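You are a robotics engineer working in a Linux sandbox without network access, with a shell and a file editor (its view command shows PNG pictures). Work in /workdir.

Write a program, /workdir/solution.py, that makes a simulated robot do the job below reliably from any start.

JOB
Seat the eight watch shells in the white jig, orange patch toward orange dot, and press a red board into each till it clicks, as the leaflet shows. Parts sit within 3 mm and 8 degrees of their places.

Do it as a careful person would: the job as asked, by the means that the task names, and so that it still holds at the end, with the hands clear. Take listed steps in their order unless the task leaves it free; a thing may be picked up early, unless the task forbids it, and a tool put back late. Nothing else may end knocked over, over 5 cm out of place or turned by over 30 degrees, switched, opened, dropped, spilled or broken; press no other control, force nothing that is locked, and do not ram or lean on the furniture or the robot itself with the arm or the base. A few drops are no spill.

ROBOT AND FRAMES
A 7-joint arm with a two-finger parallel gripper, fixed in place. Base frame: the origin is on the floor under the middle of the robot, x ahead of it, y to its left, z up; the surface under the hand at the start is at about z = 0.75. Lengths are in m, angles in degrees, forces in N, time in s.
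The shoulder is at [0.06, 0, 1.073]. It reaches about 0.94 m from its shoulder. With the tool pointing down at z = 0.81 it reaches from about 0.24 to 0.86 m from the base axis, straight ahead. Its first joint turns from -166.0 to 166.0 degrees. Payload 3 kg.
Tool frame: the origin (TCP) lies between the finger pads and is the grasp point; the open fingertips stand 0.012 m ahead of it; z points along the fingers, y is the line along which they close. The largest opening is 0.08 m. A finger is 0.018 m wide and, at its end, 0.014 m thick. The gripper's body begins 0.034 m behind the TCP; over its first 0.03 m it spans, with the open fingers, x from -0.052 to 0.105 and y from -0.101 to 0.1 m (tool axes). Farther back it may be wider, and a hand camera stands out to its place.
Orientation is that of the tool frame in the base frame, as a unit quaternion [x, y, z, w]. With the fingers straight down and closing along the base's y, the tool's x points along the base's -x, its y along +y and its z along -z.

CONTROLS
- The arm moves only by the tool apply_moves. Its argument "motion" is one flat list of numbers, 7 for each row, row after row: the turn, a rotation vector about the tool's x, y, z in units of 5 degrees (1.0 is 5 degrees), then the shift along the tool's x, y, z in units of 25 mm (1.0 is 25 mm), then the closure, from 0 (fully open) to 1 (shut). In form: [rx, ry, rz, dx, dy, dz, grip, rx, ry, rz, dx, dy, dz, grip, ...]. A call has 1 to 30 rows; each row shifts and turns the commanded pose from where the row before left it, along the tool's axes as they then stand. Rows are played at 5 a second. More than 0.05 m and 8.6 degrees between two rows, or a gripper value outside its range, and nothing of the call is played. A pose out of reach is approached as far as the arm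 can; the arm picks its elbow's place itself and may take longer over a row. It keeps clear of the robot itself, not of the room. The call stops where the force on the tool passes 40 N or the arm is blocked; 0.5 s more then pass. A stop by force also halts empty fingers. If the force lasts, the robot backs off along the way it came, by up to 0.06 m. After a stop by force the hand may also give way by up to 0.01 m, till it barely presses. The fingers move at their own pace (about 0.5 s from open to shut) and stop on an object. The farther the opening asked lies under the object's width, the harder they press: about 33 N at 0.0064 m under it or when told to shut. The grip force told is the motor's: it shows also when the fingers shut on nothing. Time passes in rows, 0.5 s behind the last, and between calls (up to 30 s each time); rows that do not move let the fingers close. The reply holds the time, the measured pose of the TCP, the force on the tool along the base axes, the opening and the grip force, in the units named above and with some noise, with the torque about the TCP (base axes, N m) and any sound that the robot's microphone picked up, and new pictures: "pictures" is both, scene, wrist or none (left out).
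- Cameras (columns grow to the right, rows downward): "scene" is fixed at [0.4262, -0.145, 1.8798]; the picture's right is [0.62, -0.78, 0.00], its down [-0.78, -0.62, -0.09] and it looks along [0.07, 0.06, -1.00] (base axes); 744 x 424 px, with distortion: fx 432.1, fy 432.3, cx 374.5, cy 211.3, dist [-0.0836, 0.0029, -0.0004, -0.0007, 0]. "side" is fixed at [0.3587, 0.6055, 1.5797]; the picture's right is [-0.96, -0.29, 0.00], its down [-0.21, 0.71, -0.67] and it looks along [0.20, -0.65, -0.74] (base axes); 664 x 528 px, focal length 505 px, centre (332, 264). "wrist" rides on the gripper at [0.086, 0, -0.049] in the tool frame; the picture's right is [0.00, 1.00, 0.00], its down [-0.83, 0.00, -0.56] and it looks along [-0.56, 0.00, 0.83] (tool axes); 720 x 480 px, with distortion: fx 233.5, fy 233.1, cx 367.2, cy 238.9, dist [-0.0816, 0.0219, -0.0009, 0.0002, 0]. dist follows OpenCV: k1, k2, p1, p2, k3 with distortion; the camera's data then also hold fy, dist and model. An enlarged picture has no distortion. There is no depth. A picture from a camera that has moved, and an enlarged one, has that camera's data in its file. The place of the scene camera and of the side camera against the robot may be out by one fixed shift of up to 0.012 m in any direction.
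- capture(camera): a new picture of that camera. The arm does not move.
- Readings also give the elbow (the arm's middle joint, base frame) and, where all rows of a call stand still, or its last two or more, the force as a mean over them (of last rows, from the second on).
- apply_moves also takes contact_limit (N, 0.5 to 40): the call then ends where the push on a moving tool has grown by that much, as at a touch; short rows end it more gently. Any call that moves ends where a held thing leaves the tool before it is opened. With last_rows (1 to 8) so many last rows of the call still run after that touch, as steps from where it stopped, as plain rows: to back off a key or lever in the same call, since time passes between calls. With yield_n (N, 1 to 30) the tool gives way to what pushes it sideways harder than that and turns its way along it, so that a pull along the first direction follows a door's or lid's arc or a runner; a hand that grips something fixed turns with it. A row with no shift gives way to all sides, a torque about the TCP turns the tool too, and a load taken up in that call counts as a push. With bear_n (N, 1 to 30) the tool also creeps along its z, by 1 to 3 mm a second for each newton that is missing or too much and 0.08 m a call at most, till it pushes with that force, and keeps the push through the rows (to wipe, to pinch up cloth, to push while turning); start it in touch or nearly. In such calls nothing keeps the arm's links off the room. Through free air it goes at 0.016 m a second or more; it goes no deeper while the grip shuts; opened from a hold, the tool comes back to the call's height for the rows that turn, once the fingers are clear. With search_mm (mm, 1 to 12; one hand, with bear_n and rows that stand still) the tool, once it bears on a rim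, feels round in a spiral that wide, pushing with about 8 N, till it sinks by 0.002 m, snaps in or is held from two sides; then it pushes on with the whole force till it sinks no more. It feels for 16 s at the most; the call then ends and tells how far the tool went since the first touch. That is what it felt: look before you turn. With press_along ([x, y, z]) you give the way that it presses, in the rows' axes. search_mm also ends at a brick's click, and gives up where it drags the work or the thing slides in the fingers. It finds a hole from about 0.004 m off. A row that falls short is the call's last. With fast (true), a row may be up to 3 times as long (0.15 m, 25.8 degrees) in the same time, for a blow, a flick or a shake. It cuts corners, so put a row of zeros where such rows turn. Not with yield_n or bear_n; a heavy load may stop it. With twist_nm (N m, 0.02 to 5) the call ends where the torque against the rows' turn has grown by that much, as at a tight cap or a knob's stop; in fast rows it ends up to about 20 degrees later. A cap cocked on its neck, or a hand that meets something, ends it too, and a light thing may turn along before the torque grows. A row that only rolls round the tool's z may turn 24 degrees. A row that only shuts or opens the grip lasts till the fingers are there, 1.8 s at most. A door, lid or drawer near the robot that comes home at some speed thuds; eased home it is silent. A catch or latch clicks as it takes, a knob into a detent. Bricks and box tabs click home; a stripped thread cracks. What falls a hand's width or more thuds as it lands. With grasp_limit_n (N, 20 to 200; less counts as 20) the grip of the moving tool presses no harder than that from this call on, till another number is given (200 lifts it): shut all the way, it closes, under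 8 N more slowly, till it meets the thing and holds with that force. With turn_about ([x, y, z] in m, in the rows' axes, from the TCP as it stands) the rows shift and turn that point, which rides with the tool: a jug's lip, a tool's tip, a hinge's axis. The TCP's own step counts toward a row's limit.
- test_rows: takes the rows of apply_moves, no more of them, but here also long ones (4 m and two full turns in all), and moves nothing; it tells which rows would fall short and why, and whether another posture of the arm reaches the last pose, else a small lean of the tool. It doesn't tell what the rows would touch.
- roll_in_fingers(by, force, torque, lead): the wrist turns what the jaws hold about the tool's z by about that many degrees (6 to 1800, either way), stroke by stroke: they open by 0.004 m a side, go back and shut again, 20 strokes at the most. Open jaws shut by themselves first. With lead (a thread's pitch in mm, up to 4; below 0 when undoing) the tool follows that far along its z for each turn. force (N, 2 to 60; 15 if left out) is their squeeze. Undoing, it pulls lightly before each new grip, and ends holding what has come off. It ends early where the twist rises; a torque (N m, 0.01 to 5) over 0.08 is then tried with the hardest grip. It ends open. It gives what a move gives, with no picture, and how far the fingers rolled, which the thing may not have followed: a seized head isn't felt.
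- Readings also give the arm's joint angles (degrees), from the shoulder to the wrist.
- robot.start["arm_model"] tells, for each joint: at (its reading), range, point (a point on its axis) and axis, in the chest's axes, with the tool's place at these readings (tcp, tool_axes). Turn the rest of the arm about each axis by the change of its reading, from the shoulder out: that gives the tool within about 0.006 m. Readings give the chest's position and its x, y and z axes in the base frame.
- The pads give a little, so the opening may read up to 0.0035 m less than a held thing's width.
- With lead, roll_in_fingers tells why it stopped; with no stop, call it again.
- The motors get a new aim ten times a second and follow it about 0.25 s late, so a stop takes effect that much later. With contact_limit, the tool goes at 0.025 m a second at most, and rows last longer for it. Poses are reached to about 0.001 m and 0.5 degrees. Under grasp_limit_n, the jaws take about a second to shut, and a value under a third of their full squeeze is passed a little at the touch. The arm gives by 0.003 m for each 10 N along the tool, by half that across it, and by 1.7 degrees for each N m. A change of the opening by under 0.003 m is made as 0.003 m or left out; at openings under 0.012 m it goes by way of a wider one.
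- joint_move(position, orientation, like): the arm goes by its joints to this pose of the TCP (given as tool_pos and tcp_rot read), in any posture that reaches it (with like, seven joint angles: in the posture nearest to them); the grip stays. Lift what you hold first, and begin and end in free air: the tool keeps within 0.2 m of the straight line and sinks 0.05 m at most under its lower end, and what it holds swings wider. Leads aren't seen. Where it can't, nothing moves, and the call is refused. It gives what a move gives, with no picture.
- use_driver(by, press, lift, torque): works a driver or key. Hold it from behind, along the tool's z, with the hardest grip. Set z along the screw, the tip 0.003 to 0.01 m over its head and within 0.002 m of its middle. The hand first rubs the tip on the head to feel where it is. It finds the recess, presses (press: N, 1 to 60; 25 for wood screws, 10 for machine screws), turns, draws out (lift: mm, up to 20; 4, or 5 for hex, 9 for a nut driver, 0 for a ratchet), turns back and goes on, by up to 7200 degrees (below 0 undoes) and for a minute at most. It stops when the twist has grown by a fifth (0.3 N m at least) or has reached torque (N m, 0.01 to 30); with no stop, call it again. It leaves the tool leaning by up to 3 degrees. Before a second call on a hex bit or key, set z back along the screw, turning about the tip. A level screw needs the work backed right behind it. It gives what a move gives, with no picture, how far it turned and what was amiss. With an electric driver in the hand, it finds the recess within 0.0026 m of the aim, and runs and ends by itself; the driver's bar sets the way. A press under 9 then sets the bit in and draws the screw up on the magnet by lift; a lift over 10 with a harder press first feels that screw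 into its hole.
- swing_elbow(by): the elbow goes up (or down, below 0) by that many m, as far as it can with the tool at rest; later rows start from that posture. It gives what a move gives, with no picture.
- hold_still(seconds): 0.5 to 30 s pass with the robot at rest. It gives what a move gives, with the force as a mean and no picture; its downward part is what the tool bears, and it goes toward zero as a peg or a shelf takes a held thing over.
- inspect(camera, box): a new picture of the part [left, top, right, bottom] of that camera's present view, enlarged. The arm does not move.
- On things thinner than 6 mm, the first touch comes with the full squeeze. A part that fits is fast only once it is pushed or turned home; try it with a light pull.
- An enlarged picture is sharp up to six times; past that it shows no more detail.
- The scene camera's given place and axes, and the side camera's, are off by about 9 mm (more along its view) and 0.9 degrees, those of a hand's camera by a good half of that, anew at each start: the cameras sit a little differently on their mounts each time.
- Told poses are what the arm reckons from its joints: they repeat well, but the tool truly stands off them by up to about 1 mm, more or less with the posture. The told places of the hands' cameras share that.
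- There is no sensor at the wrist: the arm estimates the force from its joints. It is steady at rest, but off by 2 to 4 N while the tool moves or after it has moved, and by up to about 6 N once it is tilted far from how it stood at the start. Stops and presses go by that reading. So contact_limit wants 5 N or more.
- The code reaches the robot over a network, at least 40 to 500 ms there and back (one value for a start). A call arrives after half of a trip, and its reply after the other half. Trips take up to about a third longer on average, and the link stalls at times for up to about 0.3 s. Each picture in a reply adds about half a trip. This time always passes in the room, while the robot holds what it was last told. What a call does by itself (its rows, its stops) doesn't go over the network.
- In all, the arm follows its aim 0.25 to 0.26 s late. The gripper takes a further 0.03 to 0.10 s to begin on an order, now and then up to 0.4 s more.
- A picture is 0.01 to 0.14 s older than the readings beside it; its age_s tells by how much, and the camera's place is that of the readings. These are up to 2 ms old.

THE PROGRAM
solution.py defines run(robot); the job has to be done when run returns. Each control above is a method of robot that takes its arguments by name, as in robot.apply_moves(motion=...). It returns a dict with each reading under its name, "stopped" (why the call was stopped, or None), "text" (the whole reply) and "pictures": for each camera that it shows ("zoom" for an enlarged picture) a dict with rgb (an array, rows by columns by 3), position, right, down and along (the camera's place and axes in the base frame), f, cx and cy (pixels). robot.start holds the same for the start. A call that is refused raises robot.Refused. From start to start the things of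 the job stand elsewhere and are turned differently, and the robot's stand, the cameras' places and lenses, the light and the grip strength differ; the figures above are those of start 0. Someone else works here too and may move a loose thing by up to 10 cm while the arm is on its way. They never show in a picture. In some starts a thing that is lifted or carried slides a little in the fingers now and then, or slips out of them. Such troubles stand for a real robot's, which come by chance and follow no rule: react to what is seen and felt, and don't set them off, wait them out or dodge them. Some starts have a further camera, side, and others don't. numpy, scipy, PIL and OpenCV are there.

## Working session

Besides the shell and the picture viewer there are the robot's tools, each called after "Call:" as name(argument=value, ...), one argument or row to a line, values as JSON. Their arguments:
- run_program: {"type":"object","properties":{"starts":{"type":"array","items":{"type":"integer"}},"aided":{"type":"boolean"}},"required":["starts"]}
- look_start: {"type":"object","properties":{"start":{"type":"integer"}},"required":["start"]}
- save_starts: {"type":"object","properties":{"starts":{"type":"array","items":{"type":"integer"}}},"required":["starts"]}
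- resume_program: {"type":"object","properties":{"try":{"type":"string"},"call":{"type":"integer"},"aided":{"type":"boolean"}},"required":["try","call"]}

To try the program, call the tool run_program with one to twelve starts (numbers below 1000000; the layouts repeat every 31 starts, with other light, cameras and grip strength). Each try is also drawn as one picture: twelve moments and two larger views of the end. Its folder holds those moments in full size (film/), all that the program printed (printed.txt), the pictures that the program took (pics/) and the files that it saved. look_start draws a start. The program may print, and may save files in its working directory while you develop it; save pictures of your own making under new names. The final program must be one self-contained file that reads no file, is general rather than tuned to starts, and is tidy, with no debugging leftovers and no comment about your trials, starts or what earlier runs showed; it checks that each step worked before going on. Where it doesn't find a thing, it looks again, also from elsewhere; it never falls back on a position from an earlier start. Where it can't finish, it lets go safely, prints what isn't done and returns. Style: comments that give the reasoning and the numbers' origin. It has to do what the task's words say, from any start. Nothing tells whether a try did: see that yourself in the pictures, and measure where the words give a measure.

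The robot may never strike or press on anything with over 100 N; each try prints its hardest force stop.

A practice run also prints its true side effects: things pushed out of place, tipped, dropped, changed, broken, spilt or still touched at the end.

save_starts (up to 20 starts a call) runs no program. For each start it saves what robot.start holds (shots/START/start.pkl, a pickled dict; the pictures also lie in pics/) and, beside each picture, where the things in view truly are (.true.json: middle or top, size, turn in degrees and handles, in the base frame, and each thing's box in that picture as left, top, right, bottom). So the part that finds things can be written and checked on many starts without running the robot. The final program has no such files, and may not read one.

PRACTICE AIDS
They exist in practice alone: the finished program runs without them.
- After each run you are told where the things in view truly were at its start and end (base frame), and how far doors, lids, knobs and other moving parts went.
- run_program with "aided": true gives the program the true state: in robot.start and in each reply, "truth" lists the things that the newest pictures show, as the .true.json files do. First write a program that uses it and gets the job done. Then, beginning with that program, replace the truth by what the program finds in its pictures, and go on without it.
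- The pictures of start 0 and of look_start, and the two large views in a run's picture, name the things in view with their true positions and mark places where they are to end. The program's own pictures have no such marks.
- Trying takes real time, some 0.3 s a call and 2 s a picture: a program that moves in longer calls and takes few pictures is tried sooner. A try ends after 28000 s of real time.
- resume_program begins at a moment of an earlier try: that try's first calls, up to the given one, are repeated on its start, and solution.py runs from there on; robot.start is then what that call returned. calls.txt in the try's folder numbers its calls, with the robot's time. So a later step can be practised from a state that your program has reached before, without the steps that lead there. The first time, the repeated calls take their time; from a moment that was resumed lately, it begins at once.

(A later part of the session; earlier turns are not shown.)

```bash
cd /workdir && cat src/b_arm.py src/c_place.py
```

```text
# ---------------------------------------------------------------- the arm

SHOULDER = np.array([0.06, 0.0, 1.073])
DOWN = spin("y", 180)  # The fingers point down and the camera is on the side of -x.
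FULL_OPENING = 0.08
TIP = 0.012            # From the TCP to the fingertips.
GRIP_FORCE = 20        # The least there is.
TOUCH_FORCE = 9        # Well over the force reading's error of 4 N.


def ramp(values):
    return np.maximum(values, 0)


def wrapped(degrees):
    return (degrees + 180) % 360 - 180


def posture(tools):
    """With the elbow up: the reach to spare and about the wrist's three joint angles, the last
    one from the middle of its range. The lengths are those of robot.start["arm_model"]."""
    upper_arm, forearm_length, kink, offset, hand = 0.3266, 0.3928, np.radians(12.1), 0.088, 0.207
    x, y, z = (tools[..., :3, i] for i in range(3))
    knuckle = tools[..., :3, 3] - hand * z - SHOULDER
    aside = ahead = unit(np.cross(z, np.cross(UP, knuckle)))
    for _ in range(4):  # The forearm's line and the wrist's place depend on each other.
        wrist = knuckle - offset * aside
        span, out = norm(wrist, axis=-1), unit(wrist * (1, 1, 0))
        cosine = (span ** 2 + forearm_length ** 2 - upper_arm ** 2) / (2 * span * forearm_length)
        slope = (np.arcsin(wrist[..., 2] / span) - np.arccos(np.clip(cosine, -1, 1)) - kink)[..., None]
        forearm = out * np.cos(slope) + UP * np.sin(slope)
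        # A nearly straight wrist could roll any way; it is taken to stay as it usually is.
        aside = unit(forearm - dot(forearm, z)[..., None] * z
                     + ramp(0.3 - dot(forearm, ahead))[..., None] * ahead)
    twist = np.degrees(np.arctan2(dot(aside, y), -dot(aside, x)))
    return (upper_arm + forearm_length - span, angle(aside, ahead), 90 - angle(forearm, ahead),
            wrapped(twist + 45))


def strain(tools):
    """How awkward these poses are for the arm. It is infinite out of reach and near the joints'
    ends: a bend of -33 degrees and a twist of 164, which is less certain with a straight wrist."""
    spare, roll, bend, twist = posture(tools)
    twist = abs(twist) + 1.5 * ramp(20 - bend)
    cost = 1500 * ramp(0.025 - spare) + ramp(22 - bend) + 0.3 * ramp(roll - 45) + 2 * ramp(twist - 140)
    return np.where((spare > 0.002) & (bend > -20) & (roll < 100) & (twist < 161), cost, np.inf)


def lean_and_yaw(tool):
    """A tool's turn as a lean (rotation vector) that follows a turn about the vertical."""
    lean = unit(np.cross(-UP, tool[:3, 2])) * np.radians(angle(-UP, tool[:3, 2]))
    return lean, heading(-Rotation.from_rotvec(-lean).apply(tool[:3, 0]))


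def line(a, b, step, least=1):
    """Poses on the straight way from a to b, each within a row's limits of the one before."""
    (lean_a, yaw_a), (lean_b, yaw_b) = lean_and_yaw(a), lean_and_yaw(b)
    turn = wrapped(yaw_b - yaw_a)
    turning = abs(turn) + np.degrees(norm(lean_b - lean_a))
    count = int(np.ceil(max(least, apart(a, b)[0] / step, turning / 8)))
    parts = np.arange(1, count + 1) / count
    leans = Rotation.from_rotvec(lean_a + np.outer(parts, lean_b - lean_a)).as_matrix()
    places = a[:3, 3] + np.outer(parts, b[:3, 3] - a[:3, 3])
    return list(pose(leans, places) @ spin("z", yaw_a + parts * turn) @ DOWN)


def twist_evenly(route):
    """The route with the tool so turned that the last joint goes evenly from its first angle
    to its final one, and so never through the gap in its range."""
    twists = posture(route)[3]
    return route @ spin("z", np.linspace(twists[0], twists[-1], len(route)) - twists)


def finger_points(opening):
    """The fingers are 18 mm wide and 13.5 thick at the tips; behind the TCP they slant outward."""
    one = np.vstack([lattice(np.linspace(-9, 9, 7), np.linspace(0, 13.5 + 0.45 * ramp(-z), 6), [z])
                     for z in (12, 8, 4, 0, -6, -12, -20, -28)]) + (0, opening / 2, 0)
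    return np.vstack([one, one * (1, -1, 1)])


HAND_POINTS = np.vstack([
    lattice(np.linspace(-21, 21, 8), np.linspace(-102, 102, 35), [-32]),    # Underside, 2 mm spare.
    lattice((-27, 27), np.linspace(-104, 104, 27), [-44]),
    lattice((-34, 0, 34), np.linspace(-104, 104, 15), (-60, -100)),
    lattice([-54], np.linspace(-104, 104, 15), (-60, -100)),                # Cable.
    lattice(np.linspace(68, 107, 7), np.linspace(-17, 17, 6), (-34, -66)),  # Camera.
    lattice((-65, 0, 65), (-65, 0, 65), (-120, -200, -290))])               # Wrist.


class Arm:
    """Moves, grip and wrist camera, in poses of the base frame."""

    def __init__(self, robot):
        self.robot, self.reading = robot, robot.start
        self.aim = self.tool  # Rows go on from the commanded pose, so it is kept track of.
        self.closure = 1 - self.opening / FULL_OPENING
        self.heard = ""
        self.first_picture = robot.start["pictures"]["wrist"]
        self.mount = inv(self.tool) @ View(self.first_picture).told
        self.correction = np.eye(4)

    @property
    def tool(self):
        return pose(Rotation.from_quat(self.reading["tcp_rot"]).as_matrix(), self.reading["tool_pos"])

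    @property
    def opening(self):
        return self.reading["gripper_width"]

    @property
    def holding(self):
        return self.closure == 1 and self.opening > 1.5 * MM

    def follow(self, poses, pressing=False, **options):
        """Play rows through these poses; tells whether they ran to their end."""
        for first in range(0, len(poses), 30):
            batch, motion = poses[first:first + 30], []
            for a, b in zip([self.aim] + batch, batch):
                step = inv(a) @ b
                motion += [*Rotation.from_matrix(step[:3, :3]).as_rotvec(degrees=True) / 5,
                           *step[:3, 3] / 0.025, np.clip(self.closure, 0, 1)]
            self.reading = self.robot.apply_moves(motion=[float(v) for v in motion], **options)
            self.heard += str(self.reading.get("heard") or "")
            self.aim = batch[-1]
            if self.reading["stopped"] or "out of reach" in self.reading["text"]:
                self.aim = self.tool
                return False
            if not pressing:
                # The tool scatters by 0.3 mm round its aim, so one reading only counts for a
                # third; a larger gap is no scatter.
                gap = inv(self.aim) @ self.tool
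                weight = 1 if norm(gap[:3, 3]) > 1.5 * MM else 1 / 3
                self.aim = self.aim @ nudge(
                    weight * np.r_[Rotation.from_matrix(gap[:3, :3]).as_rotvec(), gap[:3, 3]])
        return True

    def run_through(self, corners, step=0.035):
        """Go through free air from pose to pose. The still row at the end steadies pictures."""
        goal = corners[-1]
        for _ in range(3):
            rows = [row for a, b in zip([self.aim, *corners], corners) for row in line(a, b, step)]
            if not self.follow(rows + [goal]):
                raise Trouble(self.reading["stopped"] or "the way leads out of reach")
            distance, turn = apart(self.tool, goal)
            if distance < 1.5 * MM and turn < 1.5:
                return
            corners = [goal]
        raise Trouble("the arm doesn't get to its place")

    def move(self, goal, step=0.012):
        self.run_through([goal], step)

    def feel(self, goal, step=2 * MM, force=TOUCH_FORCE):
        """Go slowly until a touch; gives the way that was left."""
        self.follow(line(self.aim, goal, step), pressing=True, contact_limit=force)
        return apart(self.tool, goal)[0]

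    def open(self, opening, force=GRIP_FORCE):
        self.closure = 1 - opening / FULL_OPENING
        self.follow([self.aim] * 3, pressing=True, grasp_limit_n=force)

    def route(self, goal):
        """The straight way from here to a pose, with poses enough for the last joint's turn."""
        twist = abs(posture(goal)[3] - posture(self.aim)[3])
        return np.array([self.aim] + line(self.aim, goal, 0.025, twist / 6))

    def raise_elbow(self):
        """The arm leaves its elbow wherever a turn has put it, but `posture` counts on it up."""
        if abs(self.reading["joint angles"][2]) > 20:
            self.reading = self.robot.swing_elbow(by=0.3)
            self.aim = self.tool

    def unwind(self, goal):
        """Go by the joints to a pose near the start's height, in the usual posture."""
        like = [float(heading(goal[:3, 3] - SHOULDER)), -10, 0, 130, 0, 60, 0]
        self.reading = self.robot.joint_move(
            position=goal[:3, 3].tolist(), like=like,
            orientation=Rotation.from_matrix(goal[:3, :3]).as_quat().tolist())
        self.aim = self.tool

    def picture(self):
        return View(self.robot.capture(camera="wrist")["pictures"]["wrist"], self.correction)

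    def close_up(self, point, radius):
        """An enlarged picture of what lies within `radius` of a point."""
        view = View(self.first_picture)
        view.pose = self.tool @ self.mount @ self.correction
        # Pictures are 3 by 2, and a box under 120 x 80 pixels gains no detail.
        half = np.clip(radius * view.scale(point), 40, view.size[1] / 2) * np.array([1.5, 1])
        middle = np.clip(view.project(point), half, view.size - half)
        box = [int(v) for v in (*(middle - half), *(middle + half))]
        view = View(self.robot.inspect(camera="wrist", box=box)["pictures"]["zoom"], self.correction)
        for finger in np.split(finger_points(self.opening), 2):
            for piece in finger[finger[:, 2] >= 0], finger[finger[:, 2] <= 0]:
                outline = cv2.convexHull(view.project(carry(self.tool, piece)).astype(np.int32))
                cv2.fillConvexPoly(view.fingers, outline, 1)
        return view


# ---------------------------------------------------------------- the jig

# The jig's frame lies on its plate amid the nests; x points away from the dots, and y away
# from the robot. The nests are listed as they are filled: the far row first.
PLATE, NEST_FLOOR = 12 * MM, 4 * MM  # Heights over the table and over the plate.
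NESTS = [shift(x * MM, y * MM, NEST_FLOOR) for y in (35, -35) for x in (-105, -35, 35, 105)]
DOTS = np.array([nest[:3, 3] - (29 * MM, 0, NEST_FLOOR) for nest in NESTS])
DOT_SIZE = 7 * MM


def spot_jig(view):
    """The rough pose of the jig in a picture, or None. Any two orange spots 70 mm apart are
    tried as neighbours in a row; the white plate and the dark round it settle which they are."""
    masks = colours(view.rgb)
    spots = [view.on_plane([blob.mean(axis=0)], TABLE_Z + PLATE)[0]
             for blob in blobs(masks["orange"], 3)[:60]]
    plate = lattice(np.linspace(-142, 142, 20), (-75, -64, 0, 64), [0])
    beyond = lattice((-172, -160, 160, 172), (-70, -50, -30, 30, 50, 70), [0])
    best, least = None, 14  # Out of 18: eight dots, and ten for the plate.
    for a, b in permutations(spots, 2):
        if abs(norm(b - a) - 0.07) > 0.005:
            continue
        for first in DOTS:
            frame = shift(*a) @ spin("z", heading(b - a)) @ shift(*-first)
            gaps = norm(carry(frame, DOTS)[:, None] - spots, axis=2).min(axis=1)
            inner, outer = (sample(np.float32(masks["pale"]), view.project(carry(frame, points))[None])
                            for points in (plate, beyond))
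            score = np.sum(ramp(1 - (gaps / 0.015) ** 2)) + 10 * (inner.mean() - outer.mean())
            if score > least:
                best, least = frame, score
    return best


def measure_dots(view, jig):
    """Each dot that is seen whole, as its number and the pixel of its middle."""
    grid = np.dstack(np.meshgrid(*[np.arange(-16, 16, 0.25) * MM] * 2, [0.0]))
    eye, found = (inv(jig) @ view.pose)[:3, 3], []
    for number, place in enumerate(DOTS):
        points = carry(jig, place + grid)
        # Seen flatly from +x, a dot lies partly behind its nest.
        if eye[0] - place[0] > 0.6 * eye[2] or not view.shows(points).all():
            continue
        r, g, b = np.moveaxis(sample(view.rgb, view.project(points)), -1, 0)
        glow = np.where(g > b, r - b, 0)
        glow -= np.median(glow)
        for blob in blobs(glow > max(0.5 * glow.max(), 20), 200):
            patch = points[blob[:, 1], blob[:, 0]]
            short, long = 4 * np.sqrt(np.linalg.eigvalsh(np.cov(patch[:, :2].T)))
            if short > 0.9 * long and abs(long / DOT_SIZE - 1) < 0.15:
                found.append((number, view.project(patch.mean(axis=0))))
    return found


def dot_misses(view, jig, dots):
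    """How far (mm, across the line of sight) measured dots lie from where they should."""
    places = carry(jig, DOTS)
    return np.ravel([(view.project(places[number]) - pixel) / view.scale(places[number]) / MM
                     for number, pixel in dots])


def calibrate(views, jig):
    """The camera's correction and the jig's pose that agree best with the dots in all views."""
    sights = [(view, measure_dots(view, jig)) for view in views]

    def unpack(x):
        return (nudge(np.r_[np.radians(x[:3]), x[3:6] * MM]),
                jig @ shift(*x[6:9] * MM) @ spin("z", x[9]))

    def misses(x):
        correction, frame = unpack(x)
        for view in views:
            view.pose = view.told @ correction
        # The last term leans on the table's told height, which the views fix least well.
        return np.concatenate([dot_misses(view, frame, dots) for view, dots in sights]
                              + [x * 0.01, [(frame[2, 3] - PLATE - TABLE_Z) / MM]])

    fit = least_squares(misses, np.zeros(10), loss="soft_l1", f_scale=0.3)
    if sum(len(dots) >= 2 for _, dots in sights) < 4 or np.median(abs(fit.fun)) > 0.4:
        raise Trouble("the camera can't be calibrated on the dots")
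    return unpack(fit.x)


SKIRT = BOARD.edges[BOARD.edges[:, 9] == OUTLINE, :3] * MM  # Points round a board's outline.


def wedged(frames):
    """How far a board, at these poses in the jig's frame, reaches in under the nests' floors.
    These are 45.6 x 39.6 mm, so the gaps between them are 1.2 mm less than a board."""
    points = carry(frames, SKIRT)
    x, y = abs(abs(abs(points[..., 0]) - 0.07) - 0.035), abs(abs(points[..., 1]) - 0.035)
    return np.minimum(np.minimum(22.8 * MM - x, 19.8 * MM - y), 5 * (3 * MM - points[..., 2])).max(axis=-1)


def way_out(frame):
    """Which way to push a wedged board, by how much to turn it, and whether that frees it. If
    it has no room nearby, it is lined up with its gap and pushed toward its lower side, so
    that the higher one comes out."""
    moves = lattice(range(-8, 9), range(-8, 9), [0])
    turns = np.arange(-20, 21, 2)
    depths = wedged(pose(place=frame[:3, 3] + moves)[:, None] @ spin("z", turns) @ pose(frame[:3, :3]))
    lengths = np.hypot(norm(moves, axis=1)[:, None], 0.03 * np.radians(turns))
    if depths.min() < -1.5 * MM:
        move, turn = np.unravel_index(np.argmin(lengths + (depths >= -1.5 * MM)), depths.shape)
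        return unit(moves[move]), turns[turn], True
    turn = -wrapped(4 * heading(frame[:3, 0])) / 4
    lined_up = levelled(frame) @ spin("z", turn)
    across = max(np.eye(3)[:2], key=lambda axis: wedged(
        pose(place=np.outer((-5 * MM, 5 * MM), axis)) @ lined_up).sum())
    return across * np.sign(across @ frame[:3, 2]), turn, False


# ---------------------------------------------------------------- the table

FINGER_ROW = 300  # The open fingers fill the wrist picture from here down.


@dataclass(eq=False)
class Part:
    kind: Kind
    pose: np.ndarray
    nest: int = None  # Where it sits; None while it is loose.
    clicked: bool = False

    @property
    def place(self):
        return self.pose[:3, 3]

    @property
    def body(self):
        return carry(self.pose, self.kind.body)


class Terrain:
    """The heights of jig, tray, mat and leaflet, on a 1 mm grid in the jig's frame."""
    MIDDLE = np.array([800, 600])
    RESTS = lattice((-102, -34, 34, 102), (-47, 47), [12])  # The white blocks on the mat.

    def __init__(self, jig, views=()):
        self.jig, self.table = jig, jig[2, 3] - PLATE
        self.heights = np.full(2 * self.MIDDLE[::-1], self.table, np.float32)
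        self.block(jig, 0, -4, 300, 160, 0)
        self.block(jig, 0, -4, 344, 26, -2)  # Tabs and bolts.
        for nest in NESTS:
            self.block(jig @ nest, 0, 0, 45, 39, 0)
            for x, y in product((-1, 1), repeat=2):  # Corner guides.
                self.block(jig @ nest, 18.2 * x, 18.2 * y, 8.5, 2.5, 3.5)
                self.block(jig @ nest, 21.2 * x, 15 * y, 2.5, 9, 3.5)
        self.blue, self.leaflet = [], None
        for view in views:
            masks = colours(cv2.GaussianBlur(view.rgb, (0, 0), 0.7))
            self.add_blue_things(view, masks)
            if self.leaflet is None:
                self.add_leaflet(view, masks)

    def cells(self, points):
        cells = np.round(carry(inv(self.jig), points)[..., :2] / MM).astype(np.int32) + self.MIDDLE
        return np.clip(cells, 0, 2 * self.MIDDLE - 1).astype(np.int32)

    def under(self, points, heights=None):
        cells = self.cells(points)
        return (self.heights if heights is None else heights)[cells[..., 1], cells[..., 0]]

    def block(self, frame, x, y, length, width, top):
        """Add a box, given in mm in a level frame."""
        corners = carry(frame, lattice((x - length / 2, x + length / 2),
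                                       (y - width / 2, y + width / 2), [top]))[[0, 1, 3, 2]]
        layer = cv2.fillConvexPoly(np.zeros_like(self.heights), self.cells(corners), corners[0, 2])
        np.maximum(self.heights, layer, out=self.heights)

    def add_blue_things(self, view, masks):
        """Tray and mat are both 280 x 200 mm; the mat is told by its rests."""
        for blob in blobs(masks["blue"][:FINGER_ROW + 20], 3000):
            outline = cv2.convexHull(blob.astype(np.int32))[:, 0]
            for top in (4, 25):  # The outline is the mat's top or the tray's rim.
                flat = view.on_plane(outline, self.table + top * MM)[:, :2]
                middle, sides, turn = cv2.minAreaRect(np.float32(flat))
                frame = shift(*middle, self.table) @ spin("z", turn + 90 * (sides[1] > sides[0]))
                rests = carry(frame, np.vstack([self.RESTS + (0, y * MM, 0) for y in (-16, 0, 16)]))
                is_mat = sample(np.float32(masks["pale"]), view.project(rests)[None]).mean() > 0.6
                if (is_mat != (top == 4) or np.any(abs(np.sort(sides) - (0.2, 0.28)) > 0.015)
                        or any(apart(frame, other)[0] < 0.15 for other in self.blue)):
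                    continue
                self.blue.append(frame)
                self.block(frame, 0, 0, 280, 200, 4)
                if is_mat:
                    for x, y, z in self.RESTS / MM:
                        self.block(frame, x, y, 14, 44, z)
                else:
                    for side in (-1, 1):
                        self.block(frame, 133 * side, 0, 16, 202, 25)
                        self.block(frame, 0, 93 * side, 282, 16, 25)

    def add_leaflet(self, view, masks):
        """The leaflet is the wide, pale thing behind the jig. Its foot is 420 mm long, and it
        rises by 265 mm over 146."""
        pixels = np.argwhere(masks["pale"][:FINGER_ROW])[:, ::-1]
        local = carry(inv(self.jig), view.on_plane(pixels, self.table))
        behind = np.zeros(masks["pale"].shape, bool)
        # The jig ends 76 mm behind its middle, the table 400 behind and 600 beside it.
        behind[pixels[:, 1], pixels[:, 0]] = (abs(local[:, 1] - 0.22) < 0.125) & (abs(local[:, 0]) < 0.5)
        for blob in blobs(behind, 1000):
            points = view.on_plane(blob, self.table)
            left, right = (points[np.argmax(points @ self.jig[:3, :3] @ (side, -2, 0))] for side in (-1, 1))
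            if abs(norm(right - left) - 0.42) < 0.06:
                frame = shift(*(left + right) / 2) @ spin("z", heading(right - left))
                width = 430 + abs(norm(right - left) / MM - 420)
                for y in range(0, 160, 4):
                    self.block(frame, 0, y, width, 4, min(8 + y * 265 / 146, 270))
                self.leaflet = carry(frame, np.vstack([lattice((-215, 215), [0], [0]),
                                                       lattice((215, -215), [146], [265])]))
                return

    def with_parts(self, parts):
        heights = self.heights.copy()
        brush = lattice((-1, 0, 1), (-1, 0, 1), [0])
        for part in parts:
            points = (part.body[:, None] + brush).reshape(-1, 3)
            cells = self.cells(points)
            np.maximum.at(heights, (cells[:, 1], cells[:, 0]), points[:, 2])
        return heights

    def table_mask(self, view):
        """Where a picture shows the table and what lies on it, less the leaflet and its drawings."""
        mask = np.zeros(view.rgb.shape[:2], np.float32)
        table = blobs(colours(view.rgb)["table"][:FINGER_ROW], 3000)
        if table:
            cv2.fillConvexPoly(mask, cv2.convexHull(np.vstack(table).astype(np.int32)), 1)
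        if self.leaflet is not None:
            rim = np.linspace(self.leaflet, np.roll(self.leaflet, -1, axis=0), 12, axis=1)
            cv2.fillPoly(mask, [view.project(rim.reshape(-1, 3)).astype(np.int32)], 0)
        return mask

    def sightings(self, view):
        """What might be parts, as kind and place. They are sought in a top view with 2 mm cells:
        a board is a red patch, a shell a grey one with a dark wall about 17 mm from its middle."""
        across = (np.arange(-half, half, 2) * MM for half in self.MIDDLE)
        grid = carry(self.jig, np.dstack(np.meshgrid(*across, [6 * MM - PLATE])))
        pixels = view.project(grid)
        allowed = ((sample(self.table_mask(view), pixels) > 0.5) & view.shows(grid)
                   & (angle(view.pose[:3, 3] - grid, UP) < 52))
        top = sample(cv2.GaussianBlur(view.rgb, (0, 0), 0.6), pixels)
        masks, brightness = colours(top), top.max(axis=2)
        dark = brightness < 0.7 * cv2.morphologyEx(brightness, cv2.MORPH_CLOSE, np.ones((11, 11)))
        ring = np.float32(abs(norm(np.indices((25, 25)) - 12, axis=0) - 8.5) < 0.5)
        wall = cv2.filter2D(cv2.dilate(np.float32(dark), np.ones((3, 3))), -1, ring / ring.sum())
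        red, grey = (cv2.GaussianBlur(np.float32(masks[name]), (0, 0), size)
                     for name, size in (("red", 5), ("pale", 3)))
        found = []
        # The limits lie midway between what parts score (over 0.3 and 0.6) and other things.
        for kind, score, least in ((BOARD, red, 0.17), (SHELL, grey * wall ** 2, 0.45)):
            for column, row in peaks(score * allowed, 15, least, 16):
                point = grid[row, column]
                # What lies on the jig seems farther off than it is.
                raised = view.on_plane([pixels[row, column]], point[2] + PLATE + NEST_FLOOR)[0]
                on_jig = np.all(abs(carry(inv(self.jig), [raised])[0, :2]) < (0.145, 0.075))
                found.append((kind, raised if on_jig else point))
        return found

    def crowding(self, points, heights):
        """A cost for how little room these points have sideways; infinite where they touch.
        Heights are known to about 1.5 mm, so that much is let pass."""
        near = points[points[:, 2] < self.table + 0.28]
        ring = carry(spin("z", np.arange(0, 360, 45)), [(MM, 0, 0)])
        for room, cost in ((0, np.inf), (1, 110), (2, 45), (3, 15), (4.5, 5), (7, 2)):
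            if np.any(self.under(near + room * ring, heights) > near[:, 2] + 1.5 * MM):
                return cost
        return 0


# ---------------------------------------------------------------- grips

@dataclass(eq=False)
class Grip:
    tool: np.ndarray  # In the part's frame.
    held: np.ndarray  # The part in the tool's frame, once the jaws have squared it up.
    opening: float
    width: float
    cost: float


def make_grip(kind, square, width, pitch, roll, twist):
    """The grip that is turned so from the square one, or None if the fingers can't take it.
    A pitch (above 0 it lifts the camera) keeps the pads flat on the part; a roll or twist is
    for parts that can't be taken otherwise, and turns them as the jaws shut."""
    back = spin("y", pitch) @ shift(z=-kind.grip_depth)
    tool, squared = square @ spin("z", twist) @ spin("x", roll) @ back, square @ back
    lowest = kind.grip_at[2] + kind.grip_depth - TIP
    rise = shift(z=ramp(lowest - carry(squared, finger_points(width))[:, 2].min()))
    tool, squared = rise @ tool, rise @ squared
    x, y, z = carry(inv(tool), kind.handle).T
    between = (abs(x) < 9 * MM) & (z < TIP - MM)
    if not between.any():
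        return None
    bite = TIP - z[between].min()
    opening = 2 * (abs(y[(abs(x) < 10 * MM) & (z < TIP + MM)]).max() + kind.play)
    x, y, z = carry(inv(tool), kind.body).T
    struck = (abs(x) < 10 * MM) & (abs(abs(y) - opening / 2 - 7 * MM) < 8 * MM) & (z < TIP)
    if bite < 4.5 * MM or struck.any() or carry(squared, HAND_POINTS)[:, 2].min() < 3 * MM:
        return None
    cost = (0.4 * abs(pitch) + 1.2 * ramp(abs(pitch - 8) - 18) + 2.5 * abs(roll) + 1.5 * abs(twist)
            + 20 * (roll != 0 or twist != 0))
    return Grip(tool, inv(squared), opening, width, cost)


def all_grips(kind):
    grips = []
    for (axis, width, cost), side in product(kind.grips, (1, -1)):
        y = side * np.array(axis, float)
        z = unit(y[2] * y - UP)
        square = pose(np.column_stack([np.cross(y, z), y, z]), kind.grip_at)
        for turns in product(range(-18, 52, 6), (-16, -8, 0, 8, 16), (-24, -12, 0, 12, 24)):
            grip = make_grip(kind, square, width, *turns)
            if grip:
                grip.cost += cost + kind.side_cost * (square[1, 0] > 0)
                grips.append(grip)
    return grips


def cheapest(costs, further_cost):
    """The index with the least sum of both costs, and that sum. The further cost is slow to
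    reckon, so it is asked for only while it can matter."""
    best, least = None, np.inf
    for index in np.argsort(costs):
        if costs[index] >= least:
            break
        total = costs[index] + further_cost(index)
        if total < least:
            best, least = index, total
    return best, least
```

```bash
cd /workdir && cat src/d_job.py
```

```text
# ---------------------------------------------------------------- the job

HOVER = 55 * MM   # From this far back the camera sees a part whole, past the fingertips.
LET_GO = 11 * MM  # Opened by this, the fingers clear a nest's floor, 7.6 mm wider than a shell.


def hand_points(opening, kind=None, held=None):
    """Points on the hand and on what it holds, in the tool's frame."""
    load = [carry(held, kind.body)] if kind else []
    return np.vstack([HAND_POINTS, finger_points(opening)] + load)


class Job:
    def __init__(self, robot):
        self.robot, self.arm = robot, Arm(robot)
        self.grips = {kind: all_grips(kind) for kind in (SHELL, BOARD)}
        self.jig = self.terrain = None
        self.home = self.arm.tool
        self.parts = []           # All that are known, but for the one in the hand.
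        self.load = None          # The part in the hand, posed in the tool's frame.
        self.failed_grips = []    # Tool poses that were tried in vain.
        self.surveys = 0
        self.surveyed = False     # Whether the loose parts lie where they were last seen.

    # ------------------------------------------------------------ getting about

    def hand(self):
        load = (self.load.kind, self.load.pose) if self.load else ()
        return hand_points(self.arm.opening, *load)

    def heights(self, without=None):
        return self.terrain.with_parts([part for part in self.parts if part is not without])

    def travel(self, goal):
        """Go up, across and down to a pose. The way is kept low, so that a part that slips
        falls only a few cm, but over anything loose, which may have been moved."""
        arm, points = self.arm, self.hand()
        heights = cv2.dilate(np.maximum(self.heights(), self.terrain.table + 0.04), np.ones((21, 21)))
        straight = arm.route(goal)
        bulge = np.sin(np.linspace(0, np.pi, len(straight)))[:, None] * self.jig[:3, 1]
        routes = []
        for bow in (0, -0.06, 0.06, -0.14, 0.14):  # To get round the leaflet or the robot's base.
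            route = twist_evenly(pose(place=bow * bulge) @ straight)
            swept = carry(route, points)
            lifts = (self.terrain.under(swept, heights) - swept[..., 2]).max(axis=1) + 0.008
            route[:, 2, 3] = np.maximum(route[:, 2, 3], (route[:, 2, 3] + lifts).max())
            cost = 300 * abs(bow) + 600 * ramp(lifts.max()) + np.minimum(strain(route), 2000).mean()
            routes.append((cost, list(route)))
        route = min(routes, key=lambda entry: entry[0])[1]
        arm.run_through([route[0], *route, route[-1], goal])  # Doubled, corners aren't cut.
        arm.raise_elbow()

    def rise(self, by=0.045):
        self.arm.move(shift(z=by) @ self.arm.tool)

    # ------------------------------------------------------------ looking

    def find_jig(self):
        """Find the jig, first toward the table's middle as the scene camera shows it, and
        calibrate the wrist camera on it."""
        arm = self.arm
        scene = View(self.robot.capture(camera="scene")["pictures"]["scene"])
        table = blobs(colours(scene.rgb)["table"], 3000)
        middle = np.median(scene.on_plane(np.vstack(table)[::20], TABLE_Z), axis=0) if table \
            else arm.tool[:3, 3]
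        for turn, reach in ((0, 0.53), (0, 0.44), (25, 0.5), (-25, 0.5), (50, 0.5), (-50, 0.5)):
            goal = (shift(*SHOULDER[:2]) @ spin("z", heading(middle - SHOULDER) + turn)
                    @ shift(reach, 0, TABLE_Z + 0.24) @ DOWN)
            arm.run_through(twist_evenly(arm.route(goal)))
            jig = spot_jig(arm.picture())
            if jig is not None:
                break
        else:
            raise Trouble("the jig isn't to be seen")
        self.jig, self.terrain = jig, Terrain(jig)
        # Turns about the vertical show the camera's sideways error, leans its error in height.
        views = []
        for yaw, pitch, roll, height in ((90, 0, 18, 0.11), (90, 0, -18, 0.11), (180, 25, 0, 0.13),
                                         (170, 0, 0, 0.13), (90, 0, 0, 0.11), (10, 25, 0, 0.13),
                                         (0, 0, 0, 0.07)):
            self.travel(jig @ shift(z=height) @ spin("z", yaw) @ DOWN @ spin("y", pitch) @ spin("x", roll))
            views.append(arm.picture())
        arm.correction, self.jig = calibrate(views, jig)
        self.terrain = Terrain(self.jig)
        self.home = self.jig @ shift(0, -0.1, 0.3) @ spin("z", 90) @ DOWN

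    def look_at(self, kind, point, tries=2):
        """The pose of a part of this kind near a point, from close by, or None. Glare or a
        battery may hide it, so each further try is from another side."""
        tools = np.concatenate([shift(*point) @ spin("z", np.arange(0, 360, 15)) @ DOWN @ shift(x, 0, -z)
                                for x, z in ((0, 0.12), (0.07, 0.13), (0.15, 0.2))])
        heights, points = self.heights(), self.hand()
        costs = (strain(tools) + 300 * norm(tools[:, :3, 3] - point, axis=1)
                 + 0.05 * angle(tools[:, :3, 0], self.arm.tool[:3, 0]))
        fits = [(FAIR_FIT, None)]
        for _ in range(tries):
            index, _ = cheapest(
                costs, lambda i: 20 * self.terrain.crowding(carry(tools[i], points), heights))
            if index is None:
                break
            self.travel(tools[index])
            fits.append(search(self.arm.close_up(point, 0.04), kind, point, 0.025))
            if fits[-1][0] > GOOD_FIT:
                break
            costs += 100 * (angle(tools[:, :3, 0], tools[index, :3, 0]) < 80)
        return best_fit(fits)[1]

    def survey(self):
        """Map the table from above, and look closely at all that may be a loose part."""
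        self.arm.open(FULL_OPENING)
        # The fingers pass over the leaflet's top. Each survey is from somewhat other places.
        aside, back = ((0, 0.1), (0.05, 0.15), (-0.05, 0.06))[self.surveys % 3]
        self.surveys += 1
        views = []
        for x in (0, -0.3, 0.3):
            self.travel(self.jig @ shift(x + aside, -back, 0.36) @ spin("z", 90) @ DOWN)
            views.append(self.arm.picture())
        self.terrain = Terrain(self.jig, views)
        self.parts = [part for part in self.parts if part.nest is not None]
        # Of several sightings of one thing, that from the nearest camera is kept.
        sightings = sorted(((norm(point - view.pose[:3, 3]), kind, point) for view in views
                            for kind, point in self.terrain.sightings(view)), key=lambda s: s[0])
        waiting = []
        for _, kind, point in sightings:
            if not any(kind is other and norm(point - place) < 0.022 for other, place in waiting):
                waiting.append((kind, point))
        while waiting:
            # Boards come first, since their dark pieces may have been taken for shells.
            waiting.sort(key=lambda s: (s[0] is SHELL, norm(s[1] - self.arm.tool[:3, 3])))
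            kind, point = waiting.pop(0)
            known = any(norm(part.body - point, axis=1).min() < 0.01 if kind is SHELL
                        else part.kind is BOARD and norm((part.place - point)[:2]) < 0.018
                        for part in self.parts)
            if not known and sum(part.kind is kind for part in self.parts) < len(NESTS):
                self.note(kind, self.look_at(kind, point))
        self.surveyed = True

    def note(self, kind, frame):
        """Enter a part that was seen at this pose, if any; gives its entry."""
        if frame is None:
            return None
        part = next((part for part in self.parts
                     if part.kind is kind and apart(part.pose, frame)[0] < 0.01), None)
        if part is None:
            part = Part(kind, frame)
            self.parts.append(part)
        if not part.clicked:  # Lifting a board that has clicked would take its shell along.
            part.pose = frame
            part.nest = next((nest for nest in range(len(NESTS)) if self.sits(kind, frame, nest)), None)
        return part

    def sits(self, kind, frame, nest):
        """Whether a part at this pose is down in that nest. The limits are its play there and
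        the error of measuring; on a guide or a rim it would be 3.5 mm higher or tilted."""
        local = inv(self.jig @ NESTS[nest] @ shift(z=kind.seat_z)) @ frame
        return (norm(local[:2, 3]) < 2.5 * MM and abs(local[2, 3]) < 1.8 * MM
                and tilt(local) < 3.5 and abs(heading(local[:3, 0])) < 7)

    def seated(self, kind, nest):
        return next((part for part in self.parts if part.kind is kind and part.nest == nest), None)

    def look_again(self, kind, guess, within=0.012):
        """The pose of a part that is in view from where the hand is, or None."""
        return locate(self.arm.close_up(guess[:3, 3], 0.02 + within), kind, guess, within)

    def check_load(self):
        """Measure how the part lies in the fingers; tells whether it was seen."""
        if not self.arm.holding:
            raise Trouble(f"the {self.load.kind.name} slipped out of the fingers")
        frame = self.look_again(self.load.kind, self.arm.tool @ self.load.pose, 0.015)
        if frame is not None:
            self.load.pose = inv(self.arm.tool) @ frame
        return frame is not None

    # ------------------------------------------------------------ taking and putting down

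    def best_grip(self, part):
        """The best grip on a part as it lies, and its cost."""
        grips, heights = self.grips[part.kind], self.heights(without=part)
        tools = part.pose @ np.array([grip.tool for grip in grips])
        costs = (np.array([grip.cost for grip in grips]) + 0.2 * (180 - tilt(tools))
                 + np.maximum(strain(tools), strain(tools @ shift(z=-HOVER))))
        for failed in self.failed_grips:
            costs += 35 * ((norm(tools[:, :3, 3] - failed[:3, 3], axis=1) < 0.012)
                           & (norm(tools[:, :3, :3] - failed[:3, :3], axis=(1, 2)) < 0.4))
        way_in = pose(place=np.outer((0, -0.012, -HOVER), UP))
        index, cost = cheapest(costs, lambda i: self.terrain.crowding(
            carry(tools[i] @ way_in, hand_points(grips[i].opening)).reshape(-1, 3), heights))
        # Lifting it would throw over a part that leans on it, so that one should go first.
        for other in self.parts:
            if other is not part and norm(other.place - part.place) < 0.07:
                gaps = other.body[:, None] - part.body
                over = gaps[norm(gaps[..., :2], axis=2) < 3 * MM, 2]
                cost += 300 * (len(over) > 0 and over.mean() > 0)
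        return (None if index is None else grips[index]), cost

    def pick(self, parts):
        """Take the easiest of these parts and lift it."""
        arm = self.arm
        part, (grip, _) = min(((part, self.best_grip(part)) for part in parts), key=lambda p: p[1][1])
        for _ in range(3):
            if grip is None:
                raise Trouble(f"no grip reaches the {part.kind.name} at {part.place.round(2)}")
            arm.open(grip.opening)
            self.failed_grips.append(part.pose @ grip.tool)  # Struck off again if it works.
            self.travel(part.pose @ grip.tool @ shift(z=-HOVER))
            self.failed_grips.pop()
            frame = self.look_again(part.kind, part.pose)
            if frame is None:
                frame = self.look_at(part.kind, part.place)
            if frame is None or apart(frame, part.pose)[0] > 6 * MM:
                raise Trouble(f"the {part.kind.name} is no longer where it was")
            part.pose = frame
            grip, _ = self.best_grip(part)
            if grip and apart(arm.tool, part.pose @ grip.tool)[1] < 15:
                break
        if grip is None:
            raise Trouble(f"no grip reaches the {part.kind.name} at {part.place.round(2)}")
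        tool = part.pose @ grip.tool
        self.failed_grips.append(tool)
        if abs(arm.opening - grip.opening) > MM:
            arm.open(grip.opening)
        distance, turn = apart(arm.tool, tool @ shift(z=-HOVER))
        if distance > 6 * MM or turn > 4:
            self.travel(tool @ shift(z=-HOVER))
        arm.move(tool @ shift(z=-0.02))
        if arm.feel(tool) > 2 * MM:
            raise Trouble(f"the hand touched something on its way to the {part.kind.name}")
        arm.open(0)
        if not arm.holding or abs(arm.opening - grip.width) > 3 * MM:
            arm.open(grip.opening)
            raise Trouble(f"the fingers didn't get hold of the {part.kind.name}")
        self.failed_grips.pop()
        self.parts.remove(part)
        self.load = Part(part.kind, grip.held)
        if part.kind is BOARD and wedged(inv(self.jig) @ part.pose) > -0.5 * MM:
            self.work_loose()
        arm.move(shift(z=0.008) @ arm.tool, step=2 * MM)
        self.rise(0.025)

    def work_loose(self):
        """Ease the board in the hand out from between the nests. A wedged board only creeps, so
        it is pushed steadily with what the pads can hold, and looked at every few seconds."""
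        arm, axes = self.arm, self.jig[:3, :3]
        arm.open(0, force=200)
        self.check_load()
        held, handle, tipped = self.load.pose, shift(*BOARD.grip_at), 0
        force = min(0.6 * arm.reading["gripper_force"], 22)
        for _ in range(20):
            board = inv(self.jig) @ arm.tool @ self.load.pose
            if wedged(board) < -0.5 * MM:
                return
            if apart(held @ handle, self.load.pose @ handle)[0] > 6 * MM or tipped > 20:
                break
            way, turn, slides_out = way_out(board)
            tipping = not slides_out and abs(turn) < 4
            tipped = tipped + 4 if tipping else 0
            push = force * axes @ (0.7 * way + 0.5 * UP if tipping else way)
            turned = Rotation.from_rotvec(tipped * np.cross(UP, way) + np.clip(turn, -4, 4) * UP, degrees=True)
            for _ in range(3):
                lack = (push + arm.reading["ft_force"]) / 4 * MM  # Arm and pads give 1 mm for 4 N.
                goal = pose(axes @ turned.as_matrix() @ (board @ inv(held))[:3, :3],
                            arm.aim[:3, 3] + lack / max(1, norm(lack) / (2.5 * MM)))
                arm.follow(line(arm.aim, goal, MM, least=5), pressing=True)
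            self.check_load()
        self.arm.follow([arm.tool] * 2, pressing=True)
        self.release()
        raise Trouble("the board is stuck between the nests")

    def release(self):
        """Let go and draw back; gives the pose that the part should have."""
        frame = self.arm.tool @ self.load.pose
        self.arm.open(self.arm.opening + LET_GO)
        self.load = None
        self.arm.move(self.arm.tool @ shift(z=-0.015), step=4 * MM)
        self.arm.move(self.arm.aim @ shift(z=0.015 - HOVER))
        return frame

    def set_aside(self):
        """Put the part in the hand on a free spot of the table, where it is easy to take."""
        kind, terrain, heights = self.load.kind, self.terrain, self.heights()
        free = cv2.distanceTransform(np.uint8(heights < terrain.table + MM), cv2.DIST_L2, 5) * MM
        # The table reaches 350 mm in front of the jig and 550 to its sides.
        spots = carry(self.jig, lattice(range(-420, 421, 20), range(-280, 101, 20), [-PLATE / MM]))
        spots = spots[terrain.under(spots, free) > 0.052]
        frames = (pose(self.jig[:3, :3], spots)[:, None] @ spin("z", np.arange(0, 360, 45))).reshape(-1, 4, 4)
        tools, next_tools = frames @ inv(self.load.pose), frames @ shift(*kind.grip_at) @ DOWN
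        costs = strain(tools) + 3 * strain(next_tools) + 0.02 * angle(frames[:, :3, 0], self.jig[:3, 0])
        costs += 40 * sum(norm(frames[:, :3, 3] - end[:3, 3], axis=1) for end in (self.jig, self.arm.tool))
        points, next_points = self.hand(), hand_points(0.04) - (0, 0, kind.grip_depth)
        index, _ = cheapest(costs, lambda i: 5 * terrain.crowding(
            np.vstack([carry(tools[i], points), carry(next_tools[i], next_points)]) + 4 * MM * UP, heights))
        if index is None:
            raise Trouble(f"there is no spot to put the {kind.name} down")
        self.travel(shift(z=0.03) @ tools[index])
        self.check_load()
        self.arm.move(shift(z=0.012) @ frames[index] @ inv(self.load.pose))
        self.arm.feel(frames[index] @ inv(self.load.pose), MM)
        frame = self.release()
        seen = self.look_again(kind, frame)
        part = self.note(kind, self.look_at(kind, frame[:3, 3]) if seen is None else seen)
        if part is None:
            raise Trouble(f"the {kind.name} isn't where it was put down")
        return part

    # ------------------------------------------------------------ assembling

    def fits_as_held(self, nest, slack=0):
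        """Whether the part can go in as it is held: the hand about upright and clear of
        everything, its fingers in the gaps of the nest."""
        kind = self.load.kind
        tool = NESTS[nest] @ shift(z=kind.seat_z) @ inv(self.load.pose)
        return (abs(angle(tool[:3, 1], np.array(kind.grips[0][0])) - 90) > 78 - slack
                and tilt(tool) > 150 - slack
                and np.isfinite(strain(self.jig @ tool) + self.terrain.crowding(
                    carry(self.jig @ tool, hand_points(self.arm.opening + LET_GO)), self.heights())))

    def find_seat(self, kind, nest):
        """Where the part has to go, measured in the posture that will put it there: the arm's
        errors of up to 1 mm change with its posture, and the fits have no more play than that."""
        seat = self.jig @ NESTS[nest]
        # Up and back, so that the part in the hand doesn't hide its seat.
        tool = seat @ inv(self.load.pose)
        self.travel(pose(place=0.055 * UP - 0.022 * unit(tool[:3, 0] * (1, 1, 0))) @ tool)
        if kind is SHELL:
            view = self.arm.picture()
            floor = sample(view.rgb, view.project(carry(seat, lattice(range(-16, 13, 2), range(-14, 15, 2), [0])))[None])
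            if np.mean(colours(floor)["pale"] & (floor[..., 1] > 0.5 * floor[..., 1].max())) < 0.9:
                raise Trouble("something lies in the nest")
            dots = [(n, pixel) for n, pixel in measure_dots(view, self.jig)
                    if norm(DOTS[n] - DOTS[nest]) < 0.11]
            # The pull toward no shift is a dot's error, 0.15 mm, over the arm's, 0.6 mm.
            fit = least_squares(lambda x: np.r_[dot_misses(view, shift(*x * MM) @ self.jig, dots), x / 4],
                                np.zeros(3))
            return shift(*fit.x * MM) @ seat
        shell = self.seated(SHELL, nest)
        frame = self.look_again(SHELL, shell.pose, 0.008)
        if frame is None or not self.sits(SHELL, frame, nest):
            shell.nest = None
            raise Trouble("the shell isn't free in its nest")
        return levelled(frame) @ shift(*BOARD_AIM)

    def put_in(self, nest):
        """Lower the part in the hand into its nest and let go of it there."""
        arm, kind = self.arm, self.load.kind
        seat = self.find_seat(kind, nest)
        for _ in range(4):
            arm.move(shift(z=0.013) @ seat @ inv(self.load.pose))
            if not (self.check_load() and self.fits_as_held(nest, slack=6)):
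                break
            # Rims and guides stand 4 mm over the seat; the last correction is made above them.
            arm.move(shift(z=0.007) @ seat @ inv(self.load.pose), step=2 * MM)
            arm.feel(seat @ inv(self.load.pose), MM, force=7)
            if not self.check_load():
                break
            local = inv(seat) @ arm.tool @ self.load.pose
            if local[2, 3] < 1.3 * MM and tilt(local) < 3:
                part = self.note(kind, self.look_again(kind, self.release(), 0.008))
                if part is None or part.nest != nest:
                    raise Trouble(f"the {kind.name} didn't stay in its seat")
                return
        raise Trouble(f"the {kind.name} doesn't go in as it is held")

    def press(self, board):
        """Press a board with the shut fingers until it clicks."""
        arm = self.arm
        # The shut fingertips are 26 x 18 mm and only fit lengthwise into the shell.
        on_top = shift(z=BOARD_TOP + TIP) @ spin("z", 90) @ DOWN
        self.travel(shift(z=0.045) @ levelled(board.pose) @ on_top)
        arm.open(0)
        nest, frame = board.nest, self.look_again(BOARD, board.pose, 0.008)
        if frame is None or not self.sits(BOARD, frame, nest):
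            board.nest = None
            raise Trouble("the board doesn't lie in its shell")
        touch = levelled(frame) @ on_top
        arm.move(shift(z=0.005) @ touch)
        arm.heard, idle = "", arm.reading["ft_force"][2]
        # The arm gives by 1 mm for 2 to 3 N. Push fits take up to 25 N; it stops itself at 40.
        for depth in np.arange(2, 20, 1.5) * MM:
            free = arm.follow(line(arm.aim, shift(z=-depth) @ touch, 1.6 * MM), pressing=True)
            board.clicked = "snap" in arm.heard or "click" in arm.heard
            if board.clicked or not free or arm.reading["ft_force"][2] - idle > 33:
                break
        arm.move(shift(z=0.03) @ touch, step=6 * MM)
        if not board.clicked:
            raise Trouble("the board didn't click")

    def loose(self, kind=None):
        return [part for part in self.parts if part.nest is None and kind in (None, part.kind)]

    def in_the_way(self):
        """Loose parts on the plate, or where the last batteries and the fingers stand out over it."""
        return [part for part in self.loose() if np.any(np.all(
            abs(carry(inv(self.jig), part.body)[:, :2] - (0.008, 0)) < (0.142, 0.076), axis=1))]

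    def is_done(self, kind, nest):
        part = self.seated(kind, nest)
        return part is not None and (kind is SHELL or part.clicked)

    def fill(self, kind, nest):
        """Get a part of this kind into that nest; a board is also pressed home."""
        if not self.surveyed:
            self.survey()
        for _ in range(len(self.in_the_way())):
            self.pick(self.in_the_way())
            self.check_load()
            self.set_aside()
        if not self.seated(kind, nest):
            choice = self.loose(kind)
            if not choice:
                raise Trouble(f"no loose {kind.name} is to be seen")
            for _ in range(3):
                self.pick(choice)
                if self.check_load() and self.fits_as_held(nest):
                    break
                choice = [self.set_aside()]
            else:
                raise Trouble(f"the {kind.name} can't be held as it has to go in")
            self.put_in(nest)
        if kind is BOARD:
            self.press(self.seated(BOARD, nest))

    def check_nests(self):
        """Look at each finished module once more."""
        for board in [part for part in self.parts if part.clicked]:
            frame = self.look_at(BOARD, board.place, tries=3)
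            if frame is None or not self.sits(BOARD, frame, board.nest):
                self.parts.remove(board)
                raise Trouble("a board has left its seat")

    def free_hand(self):
        """After a mishap: put down what is held, and draw the hand back."""
        arm = self.arm
        try:
            self.rise(0.03)
            if abs(arm.reading["joint angles"][4]) > 110 or arm.reading["joint angles"][5] < 3:
                arm.unwind(self.home)  # The wrist has flipped over.
            if self.load and arm.holding:
                self.check_load()
                self.set_aside()
        except (Trouble, self.robot.Refused) as trouble:
            print(f"While freeing the hand: {trouble}.")
            if self.load and arm.holding:  # Down where it is, until it touches.
                arm.feel(shift(z=self.terrain.table - arm.tool[2, 3]) @ arm.tool, force=6)
                arm.open(arm.opening + 8 * MM)
                arm.follow(line(arm.aim, arm.aim @ shift(z=-HOVER), 5 * MM))
        self.load = None

    def work(self):
        """Go through the leaflet's steps; gives those that are left."""
        steps = [(SHELL, 0), (BOARD, 0), *product((SHELL, BOARD), range(1, len(NESTS)))]
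        failures, calibrated = Counter(), False
        while sum(failures.values()) < 30:
            step = next(((kind, nest) for kind, nest in steps
                         if not self.is_done(kind, nest) and failures[kind, nest] < 6
                         and (kind is SHELL or self.seated(SHELL, nest))), None)
            try:
                if not calibrated:
                    self.find_jig()
                    calibrated = True
                if step is None:
                    self.check_nests()
                    self.travel(self.home)
                    break
                self.fill(*step)
            except (Trouble, self.robot.Refused) as trouble:
                print(f"Trouble: {trouble}.")
                failures[step] += 1
                self.surveyed = False
                self.free_hand()
        return [step for step in steps if not self.is_done(*step)]


def run(robot):
    left = Job(robot).work()
    if left:
        print("Not done:", ", ".join(f"{kind.name} in nest {nest + 1}" for kind, nest in left))
    else:
        print("All eight shells are seated, and each board has clicked home.")
```

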